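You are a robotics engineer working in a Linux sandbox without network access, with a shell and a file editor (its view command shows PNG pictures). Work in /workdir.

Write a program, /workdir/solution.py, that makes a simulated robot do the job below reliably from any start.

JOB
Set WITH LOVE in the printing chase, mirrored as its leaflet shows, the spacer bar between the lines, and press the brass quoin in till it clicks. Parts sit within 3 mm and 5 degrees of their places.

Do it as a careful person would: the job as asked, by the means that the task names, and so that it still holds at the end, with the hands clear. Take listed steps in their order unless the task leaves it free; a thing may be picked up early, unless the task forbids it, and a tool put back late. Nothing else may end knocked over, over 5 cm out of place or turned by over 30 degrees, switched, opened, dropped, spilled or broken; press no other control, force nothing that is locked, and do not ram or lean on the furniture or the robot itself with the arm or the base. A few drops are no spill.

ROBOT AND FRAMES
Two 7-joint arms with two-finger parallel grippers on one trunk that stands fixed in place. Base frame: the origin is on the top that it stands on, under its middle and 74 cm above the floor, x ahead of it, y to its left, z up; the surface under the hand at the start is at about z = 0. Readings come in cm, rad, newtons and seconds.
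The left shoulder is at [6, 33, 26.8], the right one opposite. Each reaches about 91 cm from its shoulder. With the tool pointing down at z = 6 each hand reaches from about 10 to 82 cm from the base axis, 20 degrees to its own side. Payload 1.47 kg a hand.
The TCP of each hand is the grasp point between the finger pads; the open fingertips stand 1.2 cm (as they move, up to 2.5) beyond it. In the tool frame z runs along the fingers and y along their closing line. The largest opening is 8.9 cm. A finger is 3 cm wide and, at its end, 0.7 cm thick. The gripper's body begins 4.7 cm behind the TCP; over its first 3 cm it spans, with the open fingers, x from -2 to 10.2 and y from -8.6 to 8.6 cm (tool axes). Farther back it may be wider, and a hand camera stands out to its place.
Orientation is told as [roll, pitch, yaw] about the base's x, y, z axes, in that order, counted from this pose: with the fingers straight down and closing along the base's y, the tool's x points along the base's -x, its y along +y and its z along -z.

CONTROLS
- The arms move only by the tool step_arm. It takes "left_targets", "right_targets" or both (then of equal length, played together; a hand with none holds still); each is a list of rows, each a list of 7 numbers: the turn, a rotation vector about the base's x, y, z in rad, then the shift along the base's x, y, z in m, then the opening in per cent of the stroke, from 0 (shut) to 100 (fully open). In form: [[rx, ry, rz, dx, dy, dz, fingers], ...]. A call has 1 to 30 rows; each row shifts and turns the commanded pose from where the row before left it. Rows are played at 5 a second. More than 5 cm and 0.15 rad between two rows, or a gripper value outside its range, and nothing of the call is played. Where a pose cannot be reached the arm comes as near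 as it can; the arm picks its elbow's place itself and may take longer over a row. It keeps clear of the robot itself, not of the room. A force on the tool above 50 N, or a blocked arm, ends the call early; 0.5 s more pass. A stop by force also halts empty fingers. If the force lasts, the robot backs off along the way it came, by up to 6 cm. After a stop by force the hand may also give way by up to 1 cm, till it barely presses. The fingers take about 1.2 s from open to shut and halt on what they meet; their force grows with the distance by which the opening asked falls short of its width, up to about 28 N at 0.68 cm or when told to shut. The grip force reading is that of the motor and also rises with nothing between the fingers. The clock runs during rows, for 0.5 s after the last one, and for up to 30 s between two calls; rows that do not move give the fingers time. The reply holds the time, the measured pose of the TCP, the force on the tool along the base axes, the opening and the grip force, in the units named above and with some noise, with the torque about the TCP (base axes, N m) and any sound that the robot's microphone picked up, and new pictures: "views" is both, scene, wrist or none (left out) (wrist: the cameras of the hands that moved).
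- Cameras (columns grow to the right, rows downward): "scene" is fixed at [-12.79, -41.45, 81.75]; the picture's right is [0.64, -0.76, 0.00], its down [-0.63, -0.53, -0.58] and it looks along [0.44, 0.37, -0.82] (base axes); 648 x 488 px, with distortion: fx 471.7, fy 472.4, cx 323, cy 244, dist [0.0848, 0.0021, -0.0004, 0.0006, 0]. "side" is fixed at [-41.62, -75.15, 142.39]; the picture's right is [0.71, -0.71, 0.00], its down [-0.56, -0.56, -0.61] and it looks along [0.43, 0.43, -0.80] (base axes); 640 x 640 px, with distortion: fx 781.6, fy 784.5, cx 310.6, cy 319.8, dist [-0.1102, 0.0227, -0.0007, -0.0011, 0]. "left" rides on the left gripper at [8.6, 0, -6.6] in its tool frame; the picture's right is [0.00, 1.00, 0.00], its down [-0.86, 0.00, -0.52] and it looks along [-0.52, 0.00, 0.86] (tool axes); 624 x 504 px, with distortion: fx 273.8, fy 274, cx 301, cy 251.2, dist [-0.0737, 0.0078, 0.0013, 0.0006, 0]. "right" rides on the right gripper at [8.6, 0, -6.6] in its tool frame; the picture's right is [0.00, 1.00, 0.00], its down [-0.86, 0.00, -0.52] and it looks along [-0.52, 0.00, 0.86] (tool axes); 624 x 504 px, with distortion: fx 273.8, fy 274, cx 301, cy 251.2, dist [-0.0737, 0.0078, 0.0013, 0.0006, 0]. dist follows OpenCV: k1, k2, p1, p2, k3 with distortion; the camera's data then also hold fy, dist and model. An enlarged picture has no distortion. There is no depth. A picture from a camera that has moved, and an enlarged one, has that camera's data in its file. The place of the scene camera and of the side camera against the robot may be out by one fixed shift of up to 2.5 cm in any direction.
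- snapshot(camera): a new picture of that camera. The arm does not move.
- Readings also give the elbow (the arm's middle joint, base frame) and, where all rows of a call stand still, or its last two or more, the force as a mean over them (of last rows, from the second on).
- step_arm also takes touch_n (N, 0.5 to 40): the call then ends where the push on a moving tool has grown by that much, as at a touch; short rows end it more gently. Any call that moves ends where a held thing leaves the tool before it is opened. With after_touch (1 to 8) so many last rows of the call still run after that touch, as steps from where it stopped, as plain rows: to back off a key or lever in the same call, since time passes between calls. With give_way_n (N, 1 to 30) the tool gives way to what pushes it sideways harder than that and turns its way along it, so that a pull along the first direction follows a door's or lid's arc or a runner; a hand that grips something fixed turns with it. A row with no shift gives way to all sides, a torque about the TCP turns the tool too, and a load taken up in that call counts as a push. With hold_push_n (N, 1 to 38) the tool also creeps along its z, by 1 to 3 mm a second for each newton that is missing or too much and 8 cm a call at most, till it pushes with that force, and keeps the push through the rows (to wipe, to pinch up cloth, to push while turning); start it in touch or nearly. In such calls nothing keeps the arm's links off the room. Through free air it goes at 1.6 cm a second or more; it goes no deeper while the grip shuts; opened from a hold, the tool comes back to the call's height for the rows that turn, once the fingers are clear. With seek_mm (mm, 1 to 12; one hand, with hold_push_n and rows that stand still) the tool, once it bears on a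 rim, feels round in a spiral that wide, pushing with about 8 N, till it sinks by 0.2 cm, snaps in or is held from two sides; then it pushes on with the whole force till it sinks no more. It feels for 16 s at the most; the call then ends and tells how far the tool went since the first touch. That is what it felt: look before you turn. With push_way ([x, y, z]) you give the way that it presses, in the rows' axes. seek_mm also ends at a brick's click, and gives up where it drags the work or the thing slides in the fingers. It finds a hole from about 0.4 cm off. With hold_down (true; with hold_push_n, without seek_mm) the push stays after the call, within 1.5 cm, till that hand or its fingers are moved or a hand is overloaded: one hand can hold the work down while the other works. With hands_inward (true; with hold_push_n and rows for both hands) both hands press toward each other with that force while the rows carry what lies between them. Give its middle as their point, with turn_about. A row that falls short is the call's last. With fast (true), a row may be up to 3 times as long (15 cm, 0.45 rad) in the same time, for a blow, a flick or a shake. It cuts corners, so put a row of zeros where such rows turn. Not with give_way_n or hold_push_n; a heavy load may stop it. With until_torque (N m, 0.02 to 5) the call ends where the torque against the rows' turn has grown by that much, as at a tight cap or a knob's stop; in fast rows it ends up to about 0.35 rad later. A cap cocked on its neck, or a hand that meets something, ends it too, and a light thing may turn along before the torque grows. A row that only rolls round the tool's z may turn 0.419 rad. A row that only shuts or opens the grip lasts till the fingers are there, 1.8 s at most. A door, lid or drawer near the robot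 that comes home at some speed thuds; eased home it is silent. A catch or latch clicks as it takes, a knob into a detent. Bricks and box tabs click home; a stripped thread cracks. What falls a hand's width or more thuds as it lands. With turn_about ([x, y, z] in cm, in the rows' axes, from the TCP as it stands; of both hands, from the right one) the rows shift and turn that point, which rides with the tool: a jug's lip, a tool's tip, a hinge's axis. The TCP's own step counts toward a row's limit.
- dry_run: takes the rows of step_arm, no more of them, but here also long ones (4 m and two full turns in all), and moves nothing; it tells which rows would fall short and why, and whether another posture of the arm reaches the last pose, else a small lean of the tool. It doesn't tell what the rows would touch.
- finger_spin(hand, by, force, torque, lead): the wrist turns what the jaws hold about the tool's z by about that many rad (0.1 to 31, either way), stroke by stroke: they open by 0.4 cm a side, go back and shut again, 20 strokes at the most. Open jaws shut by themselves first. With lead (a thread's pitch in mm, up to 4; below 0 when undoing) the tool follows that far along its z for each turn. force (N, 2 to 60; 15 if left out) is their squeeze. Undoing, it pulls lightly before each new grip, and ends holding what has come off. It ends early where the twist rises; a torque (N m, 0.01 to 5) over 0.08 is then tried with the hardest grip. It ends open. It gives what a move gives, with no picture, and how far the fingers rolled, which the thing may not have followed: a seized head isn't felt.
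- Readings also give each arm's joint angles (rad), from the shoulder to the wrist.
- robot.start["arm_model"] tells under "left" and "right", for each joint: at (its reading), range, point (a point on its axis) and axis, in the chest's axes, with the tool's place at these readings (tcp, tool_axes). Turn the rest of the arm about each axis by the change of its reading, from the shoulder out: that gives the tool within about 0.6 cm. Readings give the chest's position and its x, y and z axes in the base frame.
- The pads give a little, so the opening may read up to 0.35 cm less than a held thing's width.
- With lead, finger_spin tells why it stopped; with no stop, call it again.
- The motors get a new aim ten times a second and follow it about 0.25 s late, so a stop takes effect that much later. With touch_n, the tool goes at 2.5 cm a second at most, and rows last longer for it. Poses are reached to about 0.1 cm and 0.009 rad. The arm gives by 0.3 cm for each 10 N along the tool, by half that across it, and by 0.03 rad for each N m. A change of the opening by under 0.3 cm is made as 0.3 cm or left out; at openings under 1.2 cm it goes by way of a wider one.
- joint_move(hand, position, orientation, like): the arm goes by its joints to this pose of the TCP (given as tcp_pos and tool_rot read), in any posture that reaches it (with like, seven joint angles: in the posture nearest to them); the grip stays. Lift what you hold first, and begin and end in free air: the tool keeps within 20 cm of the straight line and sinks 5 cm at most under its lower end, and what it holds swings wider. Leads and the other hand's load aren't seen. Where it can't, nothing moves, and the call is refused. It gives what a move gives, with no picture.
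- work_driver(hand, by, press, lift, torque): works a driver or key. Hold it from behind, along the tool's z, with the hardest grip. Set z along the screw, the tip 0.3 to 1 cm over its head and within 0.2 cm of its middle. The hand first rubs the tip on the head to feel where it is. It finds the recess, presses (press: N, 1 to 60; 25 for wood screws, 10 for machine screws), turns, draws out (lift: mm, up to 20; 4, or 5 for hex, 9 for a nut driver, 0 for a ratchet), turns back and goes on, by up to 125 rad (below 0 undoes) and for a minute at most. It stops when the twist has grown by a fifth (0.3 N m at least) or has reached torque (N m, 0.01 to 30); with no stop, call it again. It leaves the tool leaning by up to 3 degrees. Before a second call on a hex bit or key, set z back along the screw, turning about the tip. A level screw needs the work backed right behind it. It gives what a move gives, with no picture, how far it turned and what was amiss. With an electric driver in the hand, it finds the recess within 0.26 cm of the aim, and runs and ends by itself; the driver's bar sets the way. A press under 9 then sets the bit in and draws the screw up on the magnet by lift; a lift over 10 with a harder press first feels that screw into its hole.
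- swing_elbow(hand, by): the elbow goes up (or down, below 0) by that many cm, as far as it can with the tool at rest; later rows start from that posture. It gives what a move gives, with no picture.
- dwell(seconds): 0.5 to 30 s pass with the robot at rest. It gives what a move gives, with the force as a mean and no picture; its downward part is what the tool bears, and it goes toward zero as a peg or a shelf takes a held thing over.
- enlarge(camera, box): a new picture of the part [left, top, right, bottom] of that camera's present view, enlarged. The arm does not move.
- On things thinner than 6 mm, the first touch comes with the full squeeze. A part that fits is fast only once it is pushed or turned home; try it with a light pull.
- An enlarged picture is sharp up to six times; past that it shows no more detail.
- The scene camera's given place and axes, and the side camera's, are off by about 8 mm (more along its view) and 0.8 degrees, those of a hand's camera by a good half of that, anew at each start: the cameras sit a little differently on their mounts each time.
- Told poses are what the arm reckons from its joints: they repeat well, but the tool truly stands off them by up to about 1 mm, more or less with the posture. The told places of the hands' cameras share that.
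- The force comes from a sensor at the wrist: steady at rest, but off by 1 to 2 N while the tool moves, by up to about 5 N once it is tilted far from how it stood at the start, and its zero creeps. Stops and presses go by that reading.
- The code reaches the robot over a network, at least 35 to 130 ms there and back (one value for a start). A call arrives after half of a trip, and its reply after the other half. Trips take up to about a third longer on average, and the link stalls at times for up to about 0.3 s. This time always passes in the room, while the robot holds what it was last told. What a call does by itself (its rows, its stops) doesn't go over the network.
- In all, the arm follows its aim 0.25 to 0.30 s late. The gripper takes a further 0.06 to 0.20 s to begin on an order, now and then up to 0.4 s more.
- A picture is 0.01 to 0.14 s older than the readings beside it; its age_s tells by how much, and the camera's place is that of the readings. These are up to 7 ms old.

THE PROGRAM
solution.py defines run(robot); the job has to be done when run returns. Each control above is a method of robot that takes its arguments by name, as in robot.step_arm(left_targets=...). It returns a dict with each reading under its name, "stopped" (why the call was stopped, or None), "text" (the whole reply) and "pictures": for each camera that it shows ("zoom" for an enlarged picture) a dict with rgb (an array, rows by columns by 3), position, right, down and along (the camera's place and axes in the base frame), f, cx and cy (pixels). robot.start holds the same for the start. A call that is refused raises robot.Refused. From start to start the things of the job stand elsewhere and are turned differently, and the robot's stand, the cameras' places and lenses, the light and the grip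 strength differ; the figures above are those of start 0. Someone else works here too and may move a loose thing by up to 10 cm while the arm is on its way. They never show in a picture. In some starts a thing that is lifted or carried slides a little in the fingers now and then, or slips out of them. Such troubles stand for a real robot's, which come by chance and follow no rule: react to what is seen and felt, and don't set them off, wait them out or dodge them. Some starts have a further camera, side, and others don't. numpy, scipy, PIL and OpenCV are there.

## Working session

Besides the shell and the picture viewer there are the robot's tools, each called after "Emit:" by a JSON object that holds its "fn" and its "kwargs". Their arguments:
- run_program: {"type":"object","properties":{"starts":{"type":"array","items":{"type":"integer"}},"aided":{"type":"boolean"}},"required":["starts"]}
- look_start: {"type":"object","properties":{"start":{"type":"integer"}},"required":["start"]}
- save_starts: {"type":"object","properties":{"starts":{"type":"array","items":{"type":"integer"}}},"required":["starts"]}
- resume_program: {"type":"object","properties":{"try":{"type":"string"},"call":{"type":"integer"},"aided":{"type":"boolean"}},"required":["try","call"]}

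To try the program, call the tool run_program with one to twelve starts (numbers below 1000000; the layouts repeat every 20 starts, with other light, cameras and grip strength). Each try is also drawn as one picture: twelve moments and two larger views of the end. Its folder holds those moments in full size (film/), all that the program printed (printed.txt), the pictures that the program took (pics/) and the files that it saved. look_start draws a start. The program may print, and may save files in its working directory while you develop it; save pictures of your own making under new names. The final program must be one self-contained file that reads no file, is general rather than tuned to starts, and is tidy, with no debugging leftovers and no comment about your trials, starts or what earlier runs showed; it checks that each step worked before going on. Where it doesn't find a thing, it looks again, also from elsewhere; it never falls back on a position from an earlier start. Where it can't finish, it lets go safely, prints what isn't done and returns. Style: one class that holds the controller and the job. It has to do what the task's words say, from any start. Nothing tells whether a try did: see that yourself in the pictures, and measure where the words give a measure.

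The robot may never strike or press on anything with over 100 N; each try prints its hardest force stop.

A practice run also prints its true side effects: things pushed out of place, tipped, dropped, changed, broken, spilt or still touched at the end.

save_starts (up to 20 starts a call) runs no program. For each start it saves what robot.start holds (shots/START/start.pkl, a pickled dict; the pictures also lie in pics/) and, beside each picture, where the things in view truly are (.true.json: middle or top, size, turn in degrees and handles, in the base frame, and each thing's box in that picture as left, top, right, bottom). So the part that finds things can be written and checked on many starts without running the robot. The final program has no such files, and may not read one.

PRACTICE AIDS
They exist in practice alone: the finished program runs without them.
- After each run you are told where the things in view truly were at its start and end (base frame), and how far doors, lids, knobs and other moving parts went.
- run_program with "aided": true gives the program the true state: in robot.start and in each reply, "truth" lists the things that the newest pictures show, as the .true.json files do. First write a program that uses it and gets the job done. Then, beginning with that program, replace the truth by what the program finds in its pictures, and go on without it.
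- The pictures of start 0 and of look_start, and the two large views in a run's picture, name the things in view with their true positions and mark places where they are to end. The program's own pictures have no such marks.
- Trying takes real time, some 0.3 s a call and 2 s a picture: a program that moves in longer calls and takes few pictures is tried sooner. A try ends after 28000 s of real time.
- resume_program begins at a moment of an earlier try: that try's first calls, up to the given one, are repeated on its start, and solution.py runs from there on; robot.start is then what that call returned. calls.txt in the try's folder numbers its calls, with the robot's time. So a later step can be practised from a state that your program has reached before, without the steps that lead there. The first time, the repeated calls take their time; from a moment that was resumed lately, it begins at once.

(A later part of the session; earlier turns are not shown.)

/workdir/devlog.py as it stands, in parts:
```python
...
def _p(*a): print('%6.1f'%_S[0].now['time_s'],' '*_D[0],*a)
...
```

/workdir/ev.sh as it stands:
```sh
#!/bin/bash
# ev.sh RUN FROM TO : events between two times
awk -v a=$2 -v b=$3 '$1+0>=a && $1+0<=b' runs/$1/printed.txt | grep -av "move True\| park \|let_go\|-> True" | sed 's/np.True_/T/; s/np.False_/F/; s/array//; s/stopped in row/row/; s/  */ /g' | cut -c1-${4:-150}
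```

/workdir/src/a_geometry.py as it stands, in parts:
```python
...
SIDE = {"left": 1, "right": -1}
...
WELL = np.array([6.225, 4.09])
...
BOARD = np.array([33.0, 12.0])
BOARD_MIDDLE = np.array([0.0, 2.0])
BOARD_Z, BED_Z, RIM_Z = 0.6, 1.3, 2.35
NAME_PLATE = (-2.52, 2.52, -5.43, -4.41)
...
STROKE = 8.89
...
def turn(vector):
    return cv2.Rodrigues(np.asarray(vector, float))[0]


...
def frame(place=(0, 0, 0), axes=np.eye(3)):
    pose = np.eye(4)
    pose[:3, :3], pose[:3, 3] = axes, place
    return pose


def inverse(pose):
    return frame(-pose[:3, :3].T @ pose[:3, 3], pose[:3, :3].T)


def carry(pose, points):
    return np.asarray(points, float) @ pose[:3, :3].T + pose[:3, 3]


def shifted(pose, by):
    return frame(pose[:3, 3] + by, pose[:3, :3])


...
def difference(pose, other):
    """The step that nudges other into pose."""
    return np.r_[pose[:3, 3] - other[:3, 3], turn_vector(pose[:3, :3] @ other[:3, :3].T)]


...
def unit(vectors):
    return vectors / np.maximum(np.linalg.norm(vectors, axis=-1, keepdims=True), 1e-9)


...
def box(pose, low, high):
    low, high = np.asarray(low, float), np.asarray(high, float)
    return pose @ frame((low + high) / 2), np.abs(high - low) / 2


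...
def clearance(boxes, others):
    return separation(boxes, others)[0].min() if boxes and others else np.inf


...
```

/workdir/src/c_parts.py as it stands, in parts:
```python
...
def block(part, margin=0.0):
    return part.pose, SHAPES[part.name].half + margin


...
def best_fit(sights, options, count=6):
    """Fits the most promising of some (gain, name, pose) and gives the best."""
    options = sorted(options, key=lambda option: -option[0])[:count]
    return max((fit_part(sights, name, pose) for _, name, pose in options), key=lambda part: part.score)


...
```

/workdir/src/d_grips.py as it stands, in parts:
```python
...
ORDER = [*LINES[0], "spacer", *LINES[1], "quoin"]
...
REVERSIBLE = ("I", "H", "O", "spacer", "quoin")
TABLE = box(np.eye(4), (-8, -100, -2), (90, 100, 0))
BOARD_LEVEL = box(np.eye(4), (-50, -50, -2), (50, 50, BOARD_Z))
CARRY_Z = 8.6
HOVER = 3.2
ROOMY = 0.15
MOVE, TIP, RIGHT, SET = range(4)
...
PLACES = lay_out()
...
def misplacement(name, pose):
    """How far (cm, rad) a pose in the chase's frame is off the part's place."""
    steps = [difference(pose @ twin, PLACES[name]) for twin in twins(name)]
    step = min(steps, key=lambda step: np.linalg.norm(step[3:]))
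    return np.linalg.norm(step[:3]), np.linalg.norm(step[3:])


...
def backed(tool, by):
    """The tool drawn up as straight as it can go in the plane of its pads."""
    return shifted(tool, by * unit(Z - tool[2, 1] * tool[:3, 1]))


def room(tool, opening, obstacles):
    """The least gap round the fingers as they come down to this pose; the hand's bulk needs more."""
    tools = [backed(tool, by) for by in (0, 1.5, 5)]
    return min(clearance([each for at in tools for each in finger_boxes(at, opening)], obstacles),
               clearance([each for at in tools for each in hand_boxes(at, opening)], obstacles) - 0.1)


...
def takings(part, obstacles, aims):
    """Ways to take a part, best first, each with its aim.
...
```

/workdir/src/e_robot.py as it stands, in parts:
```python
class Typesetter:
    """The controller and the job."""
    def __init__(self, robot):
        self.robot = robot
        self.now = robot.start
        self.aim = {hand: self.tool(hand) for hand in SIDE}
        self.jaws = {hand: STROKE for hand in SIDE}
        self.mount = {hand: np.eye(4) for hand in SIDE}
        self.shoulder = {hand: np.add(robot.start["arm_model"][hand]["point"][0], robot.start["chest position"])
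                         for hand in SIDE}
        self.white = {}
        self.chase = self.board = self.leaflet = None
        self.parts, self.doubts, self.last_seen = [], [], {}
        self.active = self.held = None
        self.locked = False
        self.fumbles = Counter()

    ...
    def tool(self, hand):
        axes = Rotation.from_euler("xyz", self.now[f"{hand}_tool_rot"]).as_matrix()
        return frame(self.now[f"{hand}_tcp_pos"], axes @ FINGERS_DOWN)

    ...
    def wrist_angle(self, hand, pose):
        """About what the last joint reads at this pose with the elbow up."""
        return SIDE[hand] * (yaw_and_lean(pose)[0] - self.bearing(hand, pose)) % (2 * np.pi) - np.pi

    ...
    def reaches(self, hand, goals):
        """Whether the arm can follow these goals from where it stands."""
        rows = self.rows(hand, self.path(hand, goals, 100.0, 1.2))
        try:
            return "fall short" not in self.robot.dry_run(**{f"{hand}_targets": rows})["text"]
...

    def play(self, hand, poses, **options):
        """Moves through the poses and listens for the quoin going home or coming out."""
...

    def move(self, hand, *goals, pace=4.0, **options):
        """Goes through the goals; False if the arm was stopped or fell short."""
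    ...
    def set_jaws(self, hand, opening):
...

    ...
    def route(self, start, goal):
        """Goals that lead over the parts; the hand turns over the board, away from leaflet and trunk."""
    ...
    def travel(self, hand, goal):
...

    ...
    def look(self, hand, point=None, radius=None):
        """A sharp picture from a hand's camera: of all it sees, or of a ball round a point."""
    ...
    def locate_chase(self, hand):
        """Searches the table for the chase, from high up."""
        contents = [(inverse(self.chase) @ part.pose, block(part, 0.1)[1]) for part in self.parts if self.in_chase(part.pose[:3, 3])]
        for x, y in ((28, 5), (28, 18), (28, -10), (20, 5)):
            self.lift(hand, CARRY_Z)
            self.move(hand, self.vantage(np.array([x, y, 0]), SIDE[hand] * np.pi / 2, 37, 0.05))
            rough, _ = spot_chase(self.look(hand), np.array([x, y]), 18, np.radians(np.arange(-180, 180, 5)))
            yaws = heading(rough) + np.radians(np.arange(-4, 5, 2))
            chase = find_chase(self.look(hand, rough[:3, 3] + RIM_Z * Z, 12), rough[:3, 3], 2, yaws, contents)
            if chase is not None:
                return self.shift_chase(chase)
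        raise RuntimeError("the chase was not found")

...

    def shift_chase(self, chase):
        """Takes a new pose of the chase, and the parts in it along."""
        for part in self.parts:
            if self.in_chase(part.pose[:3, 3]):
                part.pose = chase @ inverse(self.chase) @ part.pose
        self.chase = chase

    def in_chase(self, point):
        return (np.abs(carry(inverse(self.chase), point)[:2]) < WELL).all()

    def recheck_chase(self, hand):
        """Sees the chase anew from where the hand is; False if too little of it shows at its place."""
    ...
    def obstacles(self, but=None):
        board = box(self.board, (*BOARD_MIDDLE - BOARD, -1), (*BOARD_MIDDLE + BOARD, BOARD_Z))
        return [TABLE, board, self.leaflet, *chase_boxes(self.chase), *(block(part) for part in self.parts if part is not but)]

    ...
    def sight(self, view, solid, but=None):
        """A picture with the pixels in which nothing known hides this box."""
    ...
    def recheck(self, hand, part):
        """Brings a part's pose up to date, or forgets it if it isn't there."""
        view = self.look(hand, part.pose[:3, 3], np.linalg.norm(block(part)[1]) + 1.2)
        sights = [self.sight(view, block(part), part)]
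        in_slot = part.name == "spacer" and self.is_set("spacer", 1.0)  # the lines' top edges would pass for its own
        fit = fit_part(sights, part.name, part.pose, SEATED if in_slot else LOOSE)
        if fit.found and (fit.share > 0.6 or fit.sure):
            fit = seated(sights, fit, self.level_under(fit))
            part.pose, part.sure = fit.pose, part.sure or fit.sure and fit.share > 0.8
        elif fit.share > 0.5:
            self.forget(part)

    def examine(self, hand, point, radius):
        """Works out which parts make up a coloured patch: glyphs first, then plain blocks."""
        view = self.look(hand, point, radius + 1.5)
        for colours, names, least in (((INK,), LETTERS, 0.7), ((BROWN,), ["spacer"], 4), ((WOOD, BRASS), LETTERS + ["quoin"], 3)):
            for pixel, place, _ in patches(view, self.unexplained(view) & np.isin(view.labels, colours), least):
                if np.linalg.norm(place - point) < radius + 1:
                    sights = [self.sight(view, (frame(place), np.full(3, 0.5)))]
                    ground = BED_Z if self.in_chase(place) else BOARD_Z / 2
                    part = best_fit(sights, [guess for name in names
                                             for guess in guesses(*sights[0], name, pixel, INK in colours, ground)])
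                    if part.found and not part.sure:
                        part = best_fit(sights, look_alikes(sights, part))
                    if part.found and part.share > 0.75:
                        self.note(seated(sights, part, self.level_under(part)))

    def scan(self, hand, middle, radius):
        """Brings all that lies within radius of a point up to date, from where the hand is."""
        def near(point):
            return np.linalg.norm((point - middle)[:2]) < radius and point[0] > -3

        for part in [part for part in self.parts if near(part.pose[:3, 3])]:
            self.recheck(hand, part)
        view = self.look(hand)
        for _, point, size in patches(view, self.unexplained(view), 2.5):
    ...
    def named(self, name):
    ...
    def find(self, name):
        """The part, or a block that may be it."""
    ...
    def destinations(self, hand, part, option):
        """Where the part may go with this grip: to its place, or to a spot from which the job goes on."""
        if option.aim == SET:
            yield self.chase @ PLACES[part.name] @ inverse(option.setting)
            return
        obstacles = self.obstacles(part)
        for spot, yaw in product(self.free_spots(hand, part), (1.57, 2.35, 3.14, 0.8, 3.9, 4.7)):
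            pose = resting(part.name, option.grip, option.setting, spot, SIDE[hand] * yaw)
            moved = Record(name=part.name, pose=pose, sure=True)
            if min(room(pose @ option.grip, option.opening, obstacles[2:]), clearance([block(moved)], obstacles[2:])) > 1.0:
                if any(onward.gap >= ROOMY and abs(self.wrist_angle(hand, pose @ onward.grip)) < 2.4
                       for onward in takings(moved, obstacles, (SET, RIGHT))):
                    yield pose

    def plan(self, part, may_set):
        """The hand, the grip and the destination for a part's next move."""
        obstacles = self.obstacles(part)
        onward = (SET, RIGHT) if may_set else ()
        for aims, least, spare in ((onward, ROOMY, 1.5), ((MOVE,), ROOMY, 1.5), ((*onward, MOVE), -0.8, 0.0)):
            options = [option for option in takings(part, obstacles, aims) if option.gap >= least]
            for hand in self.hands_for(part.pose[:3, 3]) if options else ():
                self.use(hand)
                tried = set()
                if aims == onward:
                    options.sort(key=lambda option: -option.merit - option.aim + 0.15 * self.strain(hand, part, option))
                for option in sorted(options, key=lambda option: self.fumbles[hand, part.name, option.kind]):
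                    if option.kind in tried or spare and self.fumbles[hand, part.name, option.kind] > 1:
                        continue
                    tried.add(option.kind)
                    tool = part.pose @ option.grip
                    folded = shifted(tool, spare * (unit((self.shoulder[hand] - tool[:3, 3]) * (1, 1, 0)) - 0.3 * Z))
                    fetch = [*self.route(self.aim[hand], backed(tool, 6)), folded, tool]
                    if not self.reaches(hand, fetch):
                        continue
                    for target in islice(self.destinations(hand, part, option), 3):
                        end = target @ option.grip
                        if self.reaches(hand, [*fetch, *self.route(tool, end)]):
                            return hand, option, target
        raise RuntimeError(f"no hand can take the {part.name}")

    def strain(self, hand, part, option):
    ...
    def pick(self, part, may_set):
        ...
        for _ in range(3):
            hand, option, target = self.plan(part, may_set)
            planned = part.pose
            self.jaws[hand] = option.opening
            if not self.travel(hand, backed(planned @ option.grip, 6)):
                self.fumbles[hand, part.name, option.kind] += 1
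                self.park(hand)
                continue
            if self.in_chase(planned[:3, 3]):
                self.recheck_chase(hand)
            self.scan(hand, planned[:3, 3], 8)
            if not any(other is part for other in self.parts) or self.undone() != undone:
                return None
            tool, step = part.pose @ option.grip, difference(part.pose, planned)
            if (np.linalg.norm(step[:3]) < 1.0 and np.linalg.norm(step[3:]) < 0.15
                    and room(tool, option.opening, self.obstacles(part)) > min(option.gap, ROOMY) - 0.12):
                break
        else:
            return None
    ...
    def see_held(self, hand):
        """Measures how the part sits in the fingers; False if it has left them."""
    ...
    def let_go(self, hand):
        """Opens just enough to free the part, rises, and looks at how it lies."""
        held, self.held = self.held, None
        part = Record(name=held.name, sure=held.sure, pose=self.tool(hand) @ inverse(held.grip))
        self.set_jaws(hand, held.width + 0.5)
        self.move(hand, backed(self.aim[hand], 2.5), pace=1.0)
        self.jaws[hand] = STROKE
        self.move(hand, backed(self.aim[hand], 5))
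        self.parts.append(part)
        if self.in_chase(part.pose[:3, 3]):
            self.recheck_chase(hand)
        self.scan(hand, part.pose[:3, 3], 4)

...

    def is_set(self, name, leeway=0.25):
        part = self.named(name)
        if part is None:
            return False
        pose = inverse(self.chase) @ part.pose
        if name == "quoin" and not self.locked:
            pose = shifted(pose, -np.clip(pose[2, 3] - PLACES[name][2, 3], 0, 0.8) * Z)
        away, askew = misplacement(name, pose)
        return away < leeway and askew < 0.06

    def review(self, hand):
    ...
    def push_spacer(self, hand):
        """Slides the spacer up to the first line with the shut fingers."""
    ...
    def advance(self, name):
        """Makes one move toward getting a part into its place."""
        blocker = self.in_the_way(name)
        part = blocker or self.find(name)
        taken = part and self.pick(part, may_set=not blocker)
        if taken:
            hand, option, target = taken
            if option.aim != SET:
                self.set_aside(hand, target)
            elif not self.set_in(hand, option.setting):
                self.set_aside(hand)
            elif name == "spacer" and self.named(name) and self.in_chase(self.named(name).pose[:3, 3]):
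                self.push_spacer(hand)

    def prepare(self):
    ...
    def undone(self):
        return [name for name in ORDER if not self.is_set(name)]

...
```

```bash
cd /workdir; ./ev.sh 013_start400 160 176; ./ev.sh 013_start400 363 391; ./ev.sh 013_start400 543 606 | grep -a "plan\|LOST\|note\|move"; echo;  ./ev.sh 013_start404 239 298| grep -a "plan\|LOST\|note\|move"; echo; ./ev.sh 013_start412 426 440;  echo; ./ev.sh 013_start416 415 437
```

```text
 160.3 chase #50 True [24.99 -1.92 -0.01] yaw -89.9 tilt 0.2
 160.3 recheck #51 W off [-0.03 -0.02 0.01 -0.07 -0.18 -0.09]
 160.3 advance I
 169.0 plan <I [ 38.76 -25.02 1.76] yaw 110.7 tilt 0.0> (right, <aim3 open 3.8 gap 0.27 grip [-1.15 0. 2.54]>, [27.45 -3.4 2.45] yaw -89.9 tilt 0.2)
 174.8 recheck #53 LOST <I [ 38.76 -25.02 1.76] yaw 110.7 tilt 0.0>
 174.8 note #56 <V [ 38.78 -25.44 1.76] yaw -88.7 tilt 0.0> share 1.00
 174.8 advance I
 174.8 survey [ 38.76 -25.02 1.76] 26 16
 363.0 chase #99 True [25.04 -1.98 -0.04] yaw -90.2 tilt 0.2
 363.0 recheck #100 W off [-0. 0.02 0.01 0.17 0.02 0.11]
 363.0 recheck #101 I off [-0.01 0.02 0.01 0.17 0.02 0.04]
 363.0 recheck #102 T off [-0.04 0.02 0.01 0.17 0.02 0.03]
 363.0 recheck #103 H off [-0.1 0.02 0.01 0.17 0.02 -0.18]
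 363.0 recheck #104 LOST <spacer [23.49 -2.73 1.96] yaw 90.1 tilt 0.1>
 363.0 note #106 <spacer [25.1 -2.7 1.96] yaw 89.9 tilt 0.0> share 0.98
 363.0 advance L
 371.4 plan <L [ 14.67 -23.98 1.49] yaw 128.5 tilt 19.0> (right, <aim0 open 3.9 gap 0.57 grip [0. 0.05 2.41]>, [ 29.92 -30.01 1.77] yaw -180.0 tilt 0.
 387.0 move False at [ 21.67 -11.5 6.95] miss [-0.37 0.47 3.01 -0.07 -0.27 -0. ] F [0.5, 0.4, 0.0] open 3.92
 390.0 advance L
 553.4 plan <E [41.25 12.75 1.16] yaw -94.8 tilt 0.0> (left, <aim3 open 4.2 gap 0.33 grip [-0.59 0. 2.84]>, [22.7 1.41 2.48] yaw -90.3 tilt 0.2)
 568.5 recheck #150 LOST <E [41.24 12.73 1.16] yaw -94.5 tilt 0.0>
 568.5 note #153 <E [42.44 20.65 1.16] yaw -88.9 tilt 0.0> share 1.00
 568.5 plan <E [42.44 20.65 1.16] yaw -88.9 tilt 0.0> (left, <aim0 open 4.1 gap 0.76 grip [0. 0. 2.09]>, [24.12 16.02 1.77] yaw -0.0 tilt 0.0)
 599.7 move False row 12 (left hand at [-17.97 -0.98 3.78] miss [0.09 0.02 0.2 0. 0. 0. ] F [-0.2, -0.7, 0.5] open 2.48
 605.4 plan <E [24.23 15.99 1.76] yaw 0.3 tilt 0.0> (left, <aim3 open 4.8 gap 0.80 grip [-0.59 0. 2.84]>, [22.7 1.41 2.48] yaw -90.3 tilt 0.2)

 247.0 plan <T [ 45.29 -21.65 1.32] yaw 137.1 tilt 11.7> (right, <aim3 open 4.8 gap 0.78 grip [-0.52 0. 2.54]>, [32.41 3.41 2.46] yaw -90.2 tilt 0.3)
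 252.8 recheck #69 LOST <T [ 45.29 -21.65 1.32] yaw 137.1 tilt 11.7>
 252.8 note #71 <T [ 50.98 -25.04 1.17] yaw 153.3 tilt 0.0> share 1.00
 252.8 plan <T [ 50.98 -25.04 1.17] yaw 153.3 tilt 0.0> (right, <aim0 open 4.3 gap 0.56 grip [0. 1.2 2.63]>, [ 33.07 -25.01 1.77] yaw 0.0 tilt 0.0)
 291.1 move False row 12 (right han at [26.63 3.27 4.33] miss [0.03 0.01 0.21 0. 0. 0. ] F [0.1, -0.2, 0.6] open 2.64
 297.2 plan <T [ 33.16 -25.02 1.77] yaw 0.2 tilt 0.0> (right, <aim3 open 4.8 gap 0.80 grip [-0.52 0. 2.54]>, [32.41 3.41 2.46] yaw -90.2 tilt 0.3)

 426.3 held #105 True (T, ([-0.06, -0.08, 0.01, 0.23, -0.61, -0.22])) open 3.2
 426.3 set_in right [0. 0. 0.] yaw 0.0 tilt 0.0
 431.2 move False row 19 (right hand): the held thing left the tool; the co at [ 9.27 -0.91 8.61] miss [ 1.91 -4.69 0.11 0.4 -0.45 -49.02] F [0.3, 0.5
 431.2 travel failed right [27.29 -1.62 8.51] yaw 89.5 tilt 0.8
 431.2 held #105 False None open 2.11
 431.2 advance L
 431.2 survey [29.22 -6.4 0. ] 26 16
 436.0 recheck #107 W off [-0.11 0.04 -0.01 0.17 0.21 -0.11]
 436.0 recheck #108 I off [-0.13 0.03 0. 0.17 0.22 1.9 ]
 436.0 recheck #109 T off [-0.09 0.03 0.01 0.17 0.29 0.14]
 436.0 recheck #110 H off [-0.11 0.02 0.02 0.18 0.2 0.05]
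 436.0 recheck #111 spacer off [-0.07 0.03 -0. 0.17 0.21 0.09]
 436.0 note #114 <L [29.84 -7.12 2.02] yaw -144.1 tilt 15.3> share 0.84
 436.0 plan <L [29.84 -7.12 2.02] yaw -144.1 tilt 15.3> (right, <aim3 open 4.8 gap 0.64 grip [0. 0. 2.84]>, [27.7 -2.11 2.46] yaw -90.3 tilt 0.3)

 415.2 chase #96 True [25.01 8.02 -0.04] yaw -90.1 tilt 0.2
 415.2 recheck #97 W off [-0.01 0.02 0.01 0.24 -0.01 0.11]
 415.2 recheck #98 I off [-0.01 0.03 0.01 0.24 -0.01 0.09]
 415.2 recheck #99 T off [ 0. 0.03 0.01 0.24 -0.01 0.12]
 415.2 recheck #100 H off [ 0. 0.02 0.01 0.24 -0.01 -0.12]
 415.2 recheck #101 LOST <spacer [23.45 7.33 1.97] yaw 89.7 tilt 0.1>
 415.2 note #103 <spacer [25.08 7.33 1.96] yaw 90.0 tilt 0.0> share 0.98
 415.2 advance L
 424.5 plan <L [ 3.87 -21.81 1.16] yaw -66.9 tilt 0.0> (right, <aim0 open 4.8 gap 0.60 grip [-0.7 0. 2.25]>, [31.99 -7.97 1.77] yaw -90.0 tilt 0.0)
 436.8 recheck #104 LOST <L [ 3.87 -21.81 1.16] yaw -66.9 tilt 0.0>
 436.8 note #106 <L [ -2.41 -17.3 1.16] yaw -67.2 tilt 0.0> share 1.00
 436.8 advance L
```

```bash
cd /workdir; cat > edit.py <<'EOF'
class Ed:
    def __init__(s,p): s.p=p; s.s=open(p).read()
    def __call__(s,a,b,cnt=1):
        assert s.s.count(a)==cnt,(a,s.s.count(a))
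        s.s=s.s.replace(a,b); open(s.p,'w').write(s.s)
EOF
python - <<'EOF'
from edit import Ed
rep=Ed('src/e_robot.py')
rep("self.chase = self.board = self.leaflet = None","self.chase = self.chase_seen_by = self.board = self.leaflet = None")
rep('''    def shift_chase(self, chase):
        """Takes a new pose of the chase, and the parts in it along."""''','''    def shift_chase(self, hand, chase):
        """Takes the chase's pose as this hand sees it, and the parts in it along."""''')
rep('''        self.chase = chase

''','''        self.chase, self.chase_seen_by = chase, hand

''')
rep("self.shift_chase(chase)","self.shift_chase(hand, chase)",3)
rep('''        view = self.look(hand, part.pose[:3, 3], np.linalg.norm(block(part)[1]) + 1.2)
        sights = [self.sight(view, block(part), part)]
        in_slot = part.name == "spacer" and self.is_set("spacer", 1.0)  # the lines' top edges would pass for its own
        fit =''','''        view = self.look(hand, part.pose[:3, 3], np.linalg.norm(block(part)[1]) + 1.2)
        in_slot = part.name == "spacer" and self.is_set("spacer", 1.0)
        if in_slot and abs(carry(inverse(self.chase), view.pose[:3, 3])[1]) > 1.5:
            return  # from the side, the edges of the lines pass for the spacer's
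        sights = [self.sight(view, block(part), part)]
        fit =''')
rep('''                    ground = BED_Z if self.in_chase(place) else BOARD_Z / 2
                    part = best_fit(sights, [guess for name in names
''','''                    grounds = (BED_Z, TYPE_Z) if self.in_chase(place, 2.5) else (BOARD_Z / 2,)
                    part = best_fit(sights, [guess for name, ground in product(names, grounds)
''')
rep('''    def in_chase(self, point):
        return (np.abs(carry(inverse(self.chase), point)[:2]) < WELL).all()''','''    def in_chase(self, point, margin=0.0):
        return (np.abs(carry(inverse(self.chase), point)[:2]) < WELL + margin).all()''')
rep('''and point[0] > -3

        for part in [part for part in self.parts if near(part.pose[:3, 3])]:
            self.recheck(hand, part)
''','''and point[0] > -6.5

        nearby = [part for part in self.parts if near(part.pose[:3, 3])]
        if any(self.in_chase(part.pose[:3, 3]) for part in nearby):
            self.recheck_chase(hand)
        for part in nearby:
            if self.chase_seen_by == hand or not self.in_chase(part.pose[:3, 3]):
                self.recheck(hand, part)
''')
rep('''            if self.in_chase(planned[:3, 3]):
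                self.recheck_chase(hand)
''','')
rep('''        if self.in_chase(part.pose[:3, 3]):
            self.recheck_chase(hand)
        self.scan(hand, part.pose[:3, 3], 4)''','''        self.scan(hand, part.pose[:3, 3], 4)''')
rep('''        """Where the part may go with this grip: to its place, or to a spot from which the job goes on."""
        if option.aim == SET:
            yield self.chase @ PLACES[part.name] @ inverse(option.setting)
            return
''','''        """Where the part may go with this grip: to its place, or to a spot from which the job goes on.

        Each comes with the grip for the move after this one.
        """
        if option.aim == SET:
            yield self.chase @ PLACES[part.name] @ inverse(option.setting), option.grip
            return
''')
rep('''            if min(room(pose @ option.grip, option.opening, obstacles[2:]), clearance([block(moved)], obstacles[2:])) > 1.0:
                if any(onward.gap >= ROOMY and abs(self.wrist_angle(hand, pose @ onward.grip)) < 2.4
                       for onward in takings(moved, obstacles, (SET, RIGHT))):
                    yield pose
''','''            gap = min(room(pose @ option.grip, option.opening, obstacles[2:]), clearance([block(moved)], obstacles[2:]))
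            if gap > 1.0 and np.linalg.norm(difference(pose, part.pose)) > 1.0:
                grips = {onward.kind: onward.grip for onward in takings(moved, obstacles, (SET, RIGHT))[::-1] if onward.gap >= ROOMY}
                yield from ((pose, grip) for grip in grips.values() if abs(self.wrist_angle(hand, pose @ grip)) < 2.4)
''')
rep('''                    tool = part.pose @ option.grip
                    folded = shifted(tool, spare * (unit((self.shoulder[hand] - tool[:3, 3]) * (1, 1, 0)) - 0.3 * Z))
                    fetch = [*self.route(self.aim[hand], backed(tool, 6)), folded, tool]
                    if not self.reaches(hand, fetch):
                        continue
                    for target in islice(self.destinations(hand, part, option), 3):
                        end = target @ option.grip
                        if self.reaches(hand, [*fetch, *self.route(tool, end)]):
                            return hand, option, target
        raise RuntimeError(f"no hand can take the {part.name}")
''','''                    stops = [part.pose @ option.grip]
                    if not self.reaches(hand, self.tour(hand, stops, spare)):
                        continue
                    for target, onward in islice(self.destinations(hand, part, option), 10):
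                        if self.reaches(hand, self.tour(hand, [*stops, target @ option.grip, target @ onward], spare)):
                            return hand, option, target
        raise RuntimeError(f"no hand can take the {part.name}")

    def tour(self, hand, stops, spare):
        """Goals that lead from stop to stop, and at each one by spare cm toward the shoulder."""
        goals = [self.aim[hand]]
        for stop in stops:
            inward = unit((self.shoulder[hand] - stop[:3, 3]) * (1, 1, 0)) - 0.3 * Z
            goals += [*self.route(goals[-1], stop), shifted(stop, spare * inward)]
        return goals[1:]
''')
rep('''    def is_set(self, name, leeway=0.25):
        part = self.named(name)
        if part is None:
            return False
        pose = inverse(self.chase) @ part.pose
        if name == "quoin" and not self.locked:
            pose = shifted(pose, -np.clip(pose[2, 3] - PLACES[name][2, 3], 0, 0.8) * Z)
        away, askew = misplacement(name, pose)
        return away < leeway and askew < 0.06
''','''    def is_set(self, name, leeway=0.25, short=np.zeros(3), skew=0.06):
        """Whether a part is at its place, or anywhere between there and short of it."""
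        part = self.named(name)
        if part is None:
            return False
        pose = inverse(self.chase) @ part.pose
        back = np.clip((pose - PLACES[name])[:3, 3] @ unit(short), 0, np.linalg.norm(short))
        away, askew = misplacement(name, shifted(pose, -back * unit(short)))
        return away < leeway and askew < skew
''')
rep('''        return [name for name in ORDER if not self.is_set(name)]''','''        proud = 0.8 * Z * (not self.locked)
        return [name for name in ORDER if not self.is_set(name, short=proud * (name == "quoin"))]''')
rep('''        part = blocker or self.find(name)
        taken''','''        if name == "spacer" and not blocker and self.is_set(name, 0.25, -2.0 * Y, 0.2):
            return self.push_spacer(self.active)
        part = blocker or self.find(name)
        taken''')
rep('''            elif name == "spacer" and self.named(name) and self.in_chase(self.named(name).pose[:3, 3]):
                self.push_spacer(hand)
''','')
rep("        return [TABLE, board,","        return [TABLE, board,")
rep("board = box(self.board, (*BOARD_MIDDLE - BOARD, -1), (*BOARD_MIDDLE + BOARD, BOARD_Z))","board = box(self.board, (*BOARD_MIDDLE - BOARD, -1), (*BOARD_MIDDLE + BOARD, BOARD_Z - GRAZE))")
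rep=Ed('src/d_grips.py')
rep('''TABLE = box(np.eye(4), (-8, -100, -2), (90, 100, 0))
BOARD_LEVEL = box(np.eye(4), (-50, -50, -2), (50, 50, BOARD_Z))
''','''GRAZE = 0.1  # the fingers may come this much nearer to the table and the board than to other things
TABLE = box(np.eye(4), (-8, -100, -2), (90, 100, -GRAZE))
BOARD_LEVEL = box(np.eye(4), (-50, -50, -2), (50, 50, BOARD_Z - GRAZE))
''')
rep=Ed('src/a_geometry.py')
rep("BOARD_Z, BED_Z, RIM_Z = 0.6, 1.3, 2.35","BOARD_Z, BED_Z, RIM_Z, TYPE_Z = 0.6, 1.3, 2.35, 3.63")
EOF
cat > devdrop.py <<'EOF'

# ---- stress test: lets parts go over the chase
_set_in=Typesetter.set_in; _dropped=set(); _rng=[None]
def _dropping(self,hand,twin):
    if _rng[0] is None: _rng[0]=np.random.default_rng(int(self.robot.start['pictures']['left']['rgb'].sum())%100000)
    r=_rng[0]; n=self.held.name
    if n not in _dropped and n in _DROP:
        _dropped.add(n)
        end=self.chase@PLACES[n]@inverse(twin)@self.held.grip
        way=self.chase[:3,0]*SIDE[hand]
        at=carry(self.chase,(r.uniform(-7,6.5),r.uniform(-4,4),CARRY_Z))
        goal=frame(at-3*way,turn(r.uniform(-0.6,0.6)*Z)@end[:3,:3])
        if self.travel(hand,goal):
            j=self.jaws[hand]; self.jaws[hand]=min(STROKE,self.held.width+1.5)
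            self.play(hand,[goal,shifted(goal,1.5*way),shifted(goal,4.5*way),shifted(goal,6*way)])
            self.aim[hand]=self.tool(hand); self.move(hand,shifted(self.aim[hand],2*Z)); self.set_jaws(hand,j)
            _p('DROP',n,carry(inverse(self.chase),at))
            self.held.width+=1; self.see_held(hand); return True
    return _set_in(self,hand,twin)
Typesetter.set_in=_dropping
_DROP=['T','H','spacer','O','V','E','quoin']
EOF
cat build.sh; ./build.sh devlog.py; python -c "import solution"
```

```text
#!/bin/bash
cd /workdir; cat src/*.py "$@" > solution.py; python3 -m py_compile solution.py
```

```bash
cd /workdir; ./build.sh devlog.py devdrop.py
```

```text
(no output)
```

Emit:
{"fn": "run_program", "kwargs": {"starts": [424,421,423,426], "aided": true}}

```text
start 424: the program ran to its end; ended at 639 s after 498 calls; force stops 0; side effects: none; picture: runs/014_start424/film.png
truly, at the start (base frame, cm): wooden w letter middle [33.8, 28.2, 1.8], turned -57.0 degrees; wooden i letter middle [47.9, 3.8, 1.2], turned 136.0 degrees; wooden t letter middle [45.2, -21.6, 1.5], turned 137.0 degrees; wooden h letter middle [38.7, 40.9, 1.2], turned 63.0 degrees; wooden l letter middle [13.8, -24.5, 1.2], turned 107.0 degrees; wooden o letter middle [18.8, 21.8, 1.5], turned -171.0 degrees; wooden v letter middle [22.8, -9.9, 1.8], turned 1.0 degrees; wooden e letter middle [45.8, 11.2, 1.5], turned -59.0 degrees; brown spacer bar middle [40.0, -19.0, 1.3], turned -90.0 degrees; brass spring quoin middle [41.7, 24.0, 1.3], turned -167.0 degrees; greeting leaflet middle [61.5, -0.1, 13.3], turned -90.0 degrees; type project board middle [32.0, 3.0, 0.3], turned -90.0 degrees; iron printing chase middle [30.0, 3.0, 1.5], turned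 -90.0 degrees; wooden u letter middle [25.0, -19.3, 1.8], turned -88.0 degrees; wooden y letter middle [25.0, 32.1, 1.8], turned -89.0 degrees
truly, at the end (base frame, cm): wooden w letter middle [32.5, -1.2, 2.5], turned -90.0 degrees; wooden i letter middle [32.5, 1.5, 2.5], turned 90.0 degrees; wooden t letter middle [32.5, 3.6, 2.5], turned -90.0 degrees; wooden h letter middle [32.5, 6.3, 2.5], turned -90.0 degrees; wooden l letter middle [13.8, -24.5, 1.2], turned 107.0 degrees; wooden o letter middle [18.8, 21.8, 1.5], turned -172.0 degrees; wooden v letter middle [22.8, -9.9, 1.8], turned 1.0 degrees; wooden e letter middle [45.8, 11.1, 1.5], turned -59.0 degrees; brown spacer bar middle [30.1, 2.3, 2.0], turned -90.0 degrees; brass spring quoin middle [41.7, 24.0, 1.3], turned -167.0 degrees; tea towel middle [39.5, -68.6, 1.6], its own corners [[37.0, -61.3, 0.1], [26.7, -70.9, 0.1], [51.2, -73.9, 0.4], [44.3, -57.0, 0.2]], 28% lying open; wooden y letter middle [25.0, 32.1, 1.8], turned -89.0 degrees; sealed card blank case middle [59.0, 76.0, 4.7], turned -93.0 degrees; wooden u letter middle [25.0, -19.3, 1.8], turned -88.0 degrees

start 421: the program ran to its end; ended at 673 s after 498 calls; force stops 0; side effects: none; picture: runs/014_start421/film.png
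truly, at the start (base frame, cm): wooden w letter middle [39.1, 33.3, 1.8], turned 78.0 degrees; wooden i letter middle [42.7, -4.0, 1.8], turned -90.0 degrees; wooden t letter middle [42.0, -29.2, 1.8], turned -36.0 degrees; wooden h letter middle [33.8, 35.5, 1.8], turned -83.0 degrees; wooden l letter middle [27.3, -28.8, 1.8], turned 159.0 degrees; wooden o letter middle [18.8, 18.1, 1.5], turned 76.0 degrees; wooden v letter middle [19.5, -8.7, 1.7], turned 80.0 degrees; wooden e letter middle [44.6, 20.1, 1.7], turned -121.0 degrees; brown spacer bar middle [40.0, -19.0, 1.3], turned -90.0 degrees; brass spring quoin middle [40.0, 25.0, 1.6], turned 0.0 degrees; tea towel middle [39.5, -68.6, 1.6], its own corners [[37.0, -61.3, 0.1], [26.7, -70.9, 0.1], [51.2, -73.9, 0.4], [44.3, -57.1, 0.2]], 28% lying open; iron printing chase middle [30.0, 3.0, 1.5], turned -90.0 degrees; type project board middle [32.0, 3.0, 0.3], turned -90.0 degrees; greeting leaflet middle [60.9, -2.8, 13.3], turned -91.0 degrees; wooden y letter middle [25.0, 32.1, 1.8], turned -89.0 degrees; wooden u letter middle [25.0, -19.3, 1.8], turned -88.0 degrees
truly, at the end (base frame, cm): wooden w letter middle [32.5, -1.2, 2.5], turned -90.0 degrees; wooden i letter middle [32.5, 1.5, 2.5], turned -90.0 degrees; wooden t letter middle [32.5, 3.5, 2.5], turned -90.0 degrees; wooden h letter middle [29.1, 20.8, 1.8], turned 91.0 degrees; wooden l letter middle [27.3, -28.8, 1.8], turned 159.0 degrees; wooden o letter middle [18.7, 18.1, 1.5], turned 77.0 degrees; wooden v letter middle [19.5, -8.7, 1.6], turned 81.0 degrees; wooden e letter middle [44.6, 20.1, 1.6], turned -120.0 degrees; brown spacer bar middle [40.0, -19.0, 1.3], turned -90.0 degrees; brass spring quoin middle [40.0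, 25.0, 1.6], turned 0.0 degrees; tea towel middle [39.5, -68.6, 1.6], its own corners [[37.0, -61.3, 0.1], [26.7, -70.9, 0.1], [51.2, -73.9, 0.4], [44.3, -57.1, 0.2]], 28% lying open; wooden y letter middle [25.0, 32.1, 1.8], turned -89.0 degrees; sealed card blank case middle [59.0, 76.0, 4.7], turned -93.0 degrees; wooden u letter middle [25.0, -19.3, 1.8], turned -88.0 degrees

start 423: the program ran to its end; ended at 761 s after 566 calls; force stops 0; side effects: none; picture: runs/014_start423/film.png
truly, at the start (base frame, cm): wooden w letter middle [34.8, 34.3, 1.8], turned 66.0 degrees; wooden i letter middle [43.6, -8.1, 1.8], turned 150.0 degrees; wooden t letter middle [19.5, -5.5, 1.7], turned -163.0 degrees; wooden h letter middle [21.7, 22.8, 1.8], turned -11.0 degrees; wooden l letter middle [13.0, -20.7, 1.2], turned -93.0 degrees; wooden o letter middle [19.5, 8.6, 1.7], turned -176.0 degrees; wooden v letter middle [32.3, -29.3, 1.8], turned 176.0 degrees; wooden e letter middle [43.1, 14.0, 1.8], turned -175.0 degrees; brown spacer bar middle [40.0, -19.0, 1.3], turned -90.0 degrees; brass spring quoin middle [40.0, 25.0, 1.6], turned 0.0 degrees; greeting leaflet middle [58.1, -1.4, 13.3], turned -91.0 degrees; iron printing chase middle [30.0, 3.0, 1.5], turned -90.0 degrees; type project board middle [32.0, 3.0, 0.3], turned -90.0 degrees; wooden u letter middle [25.0, -19.3, 1.8], turned -88.0 degrees; wooden y letter middle [25.0, 32.1, 1.8], turned -89.0 degrees
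truly, at the end (base frame, cm): wooden w letter middle [32.5, -1.2, 2.5], turned -90.0 degrees; wooden i letter middle [32.5, 1.6, 2.5], turned 90.0 degrees; wooden t letter middle [32.5, 3.6, 2.5], turned -90.0 degrees; wooden h letter middle [32.5, 6.3, 2.5], turned 90.0 degrees; wooden l letter middle [13.0, -20.7, 1.2], turned -93.0 degrees; wooden o letter middle [19.4, 8.6, 1.6], turned -177.0 degrees; wooden v letter middle [32.3, -29.3, 1.8], turned 176.0 degrees; wooden e letter middle [43.1, 14.0, 1.8], turned -175.0 degrees; brown spacer bar middle [30.1, 2.3, 2.0], turned 90.0 degrees; brass spring quoin middle [40.0, 25.0, 1.6], turned 0.0 degrees; tea towel middle [39.5, -68.6, 1.6], its own corners [[37.0, -61.3, 0.1], [26.7, -70.9, 0.1], [51.2, -73.9, 0.4], [44.3, -57.0, 0.2]], 28% lying open; wooden y letter middle [25.0, 32.1, 1.8], turned -89.0 degrees; sealed card blank case middle [59.0, 76.0, 4.7], turned -93.0 degrees; wooden u letter middle [25.0, -19.3, 1.8], turned -88.0 degrees

start 426: the program ran to its end; ended at 594 s after 519 calls; force stops 0; side effects: none; picture: runs/014_start426/film.png
truly, at the start (base frame, cm): wooden w letter middle [34.3, 34.8, 1.8], turned 155.0 degrees; wooden i letter middle [38.8, -4.2, 1.8], turned 23.0 degrees; wooden t letter middle [30.3, -6.4, 1.8], turned -149.0 degrees; wooden h letter middle [31.4, 25.9, 1.8], turned -128.0 degrees; wooden l letter middle [20.2, -23.2, 1.8], turned -69.0 degrees; wooden o letter middle [16.9, 21.1, 1.2], turned -82.0 degrees; wooden v letter middle [31.7, -14.2, 1.8], turned -58.0 degrees; wooden e letter middle [38.1, 20.4, 1.8], turned 17.0 degrees; brown spacer bar middle [40.0, -14.0, 1.3], turned -90.0 degrees; brass spring quoin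 middle [40.0, 30.0, 1.6], turned 0.0 degrees; iron printing chase middle [30.0, 8.0, 1.5], turned -90.0 degrees; greeting leaflet middle [59.0, 17.8, 13.3], turned -86.0 degrees; wooden u letter middle [25.0, -14.3, 1.8], turned -88.0 degrees; type project board middle [32.0, 8.0, 0.3], turned -90.0 degrees; wooden y letter middle [25.0, 37.1, 1.8], turned -89.0 degrees
truly, at the end (base frame, cm): wooden w letter middle [32.4, 3.8, 2.5], turned -90.0 degrees; wooden i letter middle [32.4, 6.5, 2.5], turned 90.0 degrees; wooden t letter middle [32.4, 8.6, 2.5], turned -90.0 degrees; wooden h letter middle [32.4, 11.3, 2.5], turned 90.0 degrees; wooden l letter middle [20.2, -23.3, 1.8], turned -69.0 degrees; wooden o letter middle [16.9, 21.1, 1.2], turned -82.0 degrees; wooden v letter middle [31.7, -14.2, 1.8], turned -58.0 degrees; wooden e letter middle [38.1, 20.4, 1.8], turned 17.0 degrees; brown spacer bar middle [32.8, 11.2, 4.3], turned -58.0 degrees; brass spring quoin middle [40.0, 30.0, 1.6], turned 0.0 degrees; tea towel middle [39.5, -63.6, 1.6], its own corners [[37.0, -56.3, 0.1], [26.7, -65.9, 0.1], [51.2, -68.9, 0.4], [44.3, -52.0, 0.2]], 28% lying open; wooden y letter middle [25.0, 37.1, 1.8], turned -89.0 degrees; sealed card blank case middle [59.0, 81.0, 4.7], turned -93.0 degrees
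```

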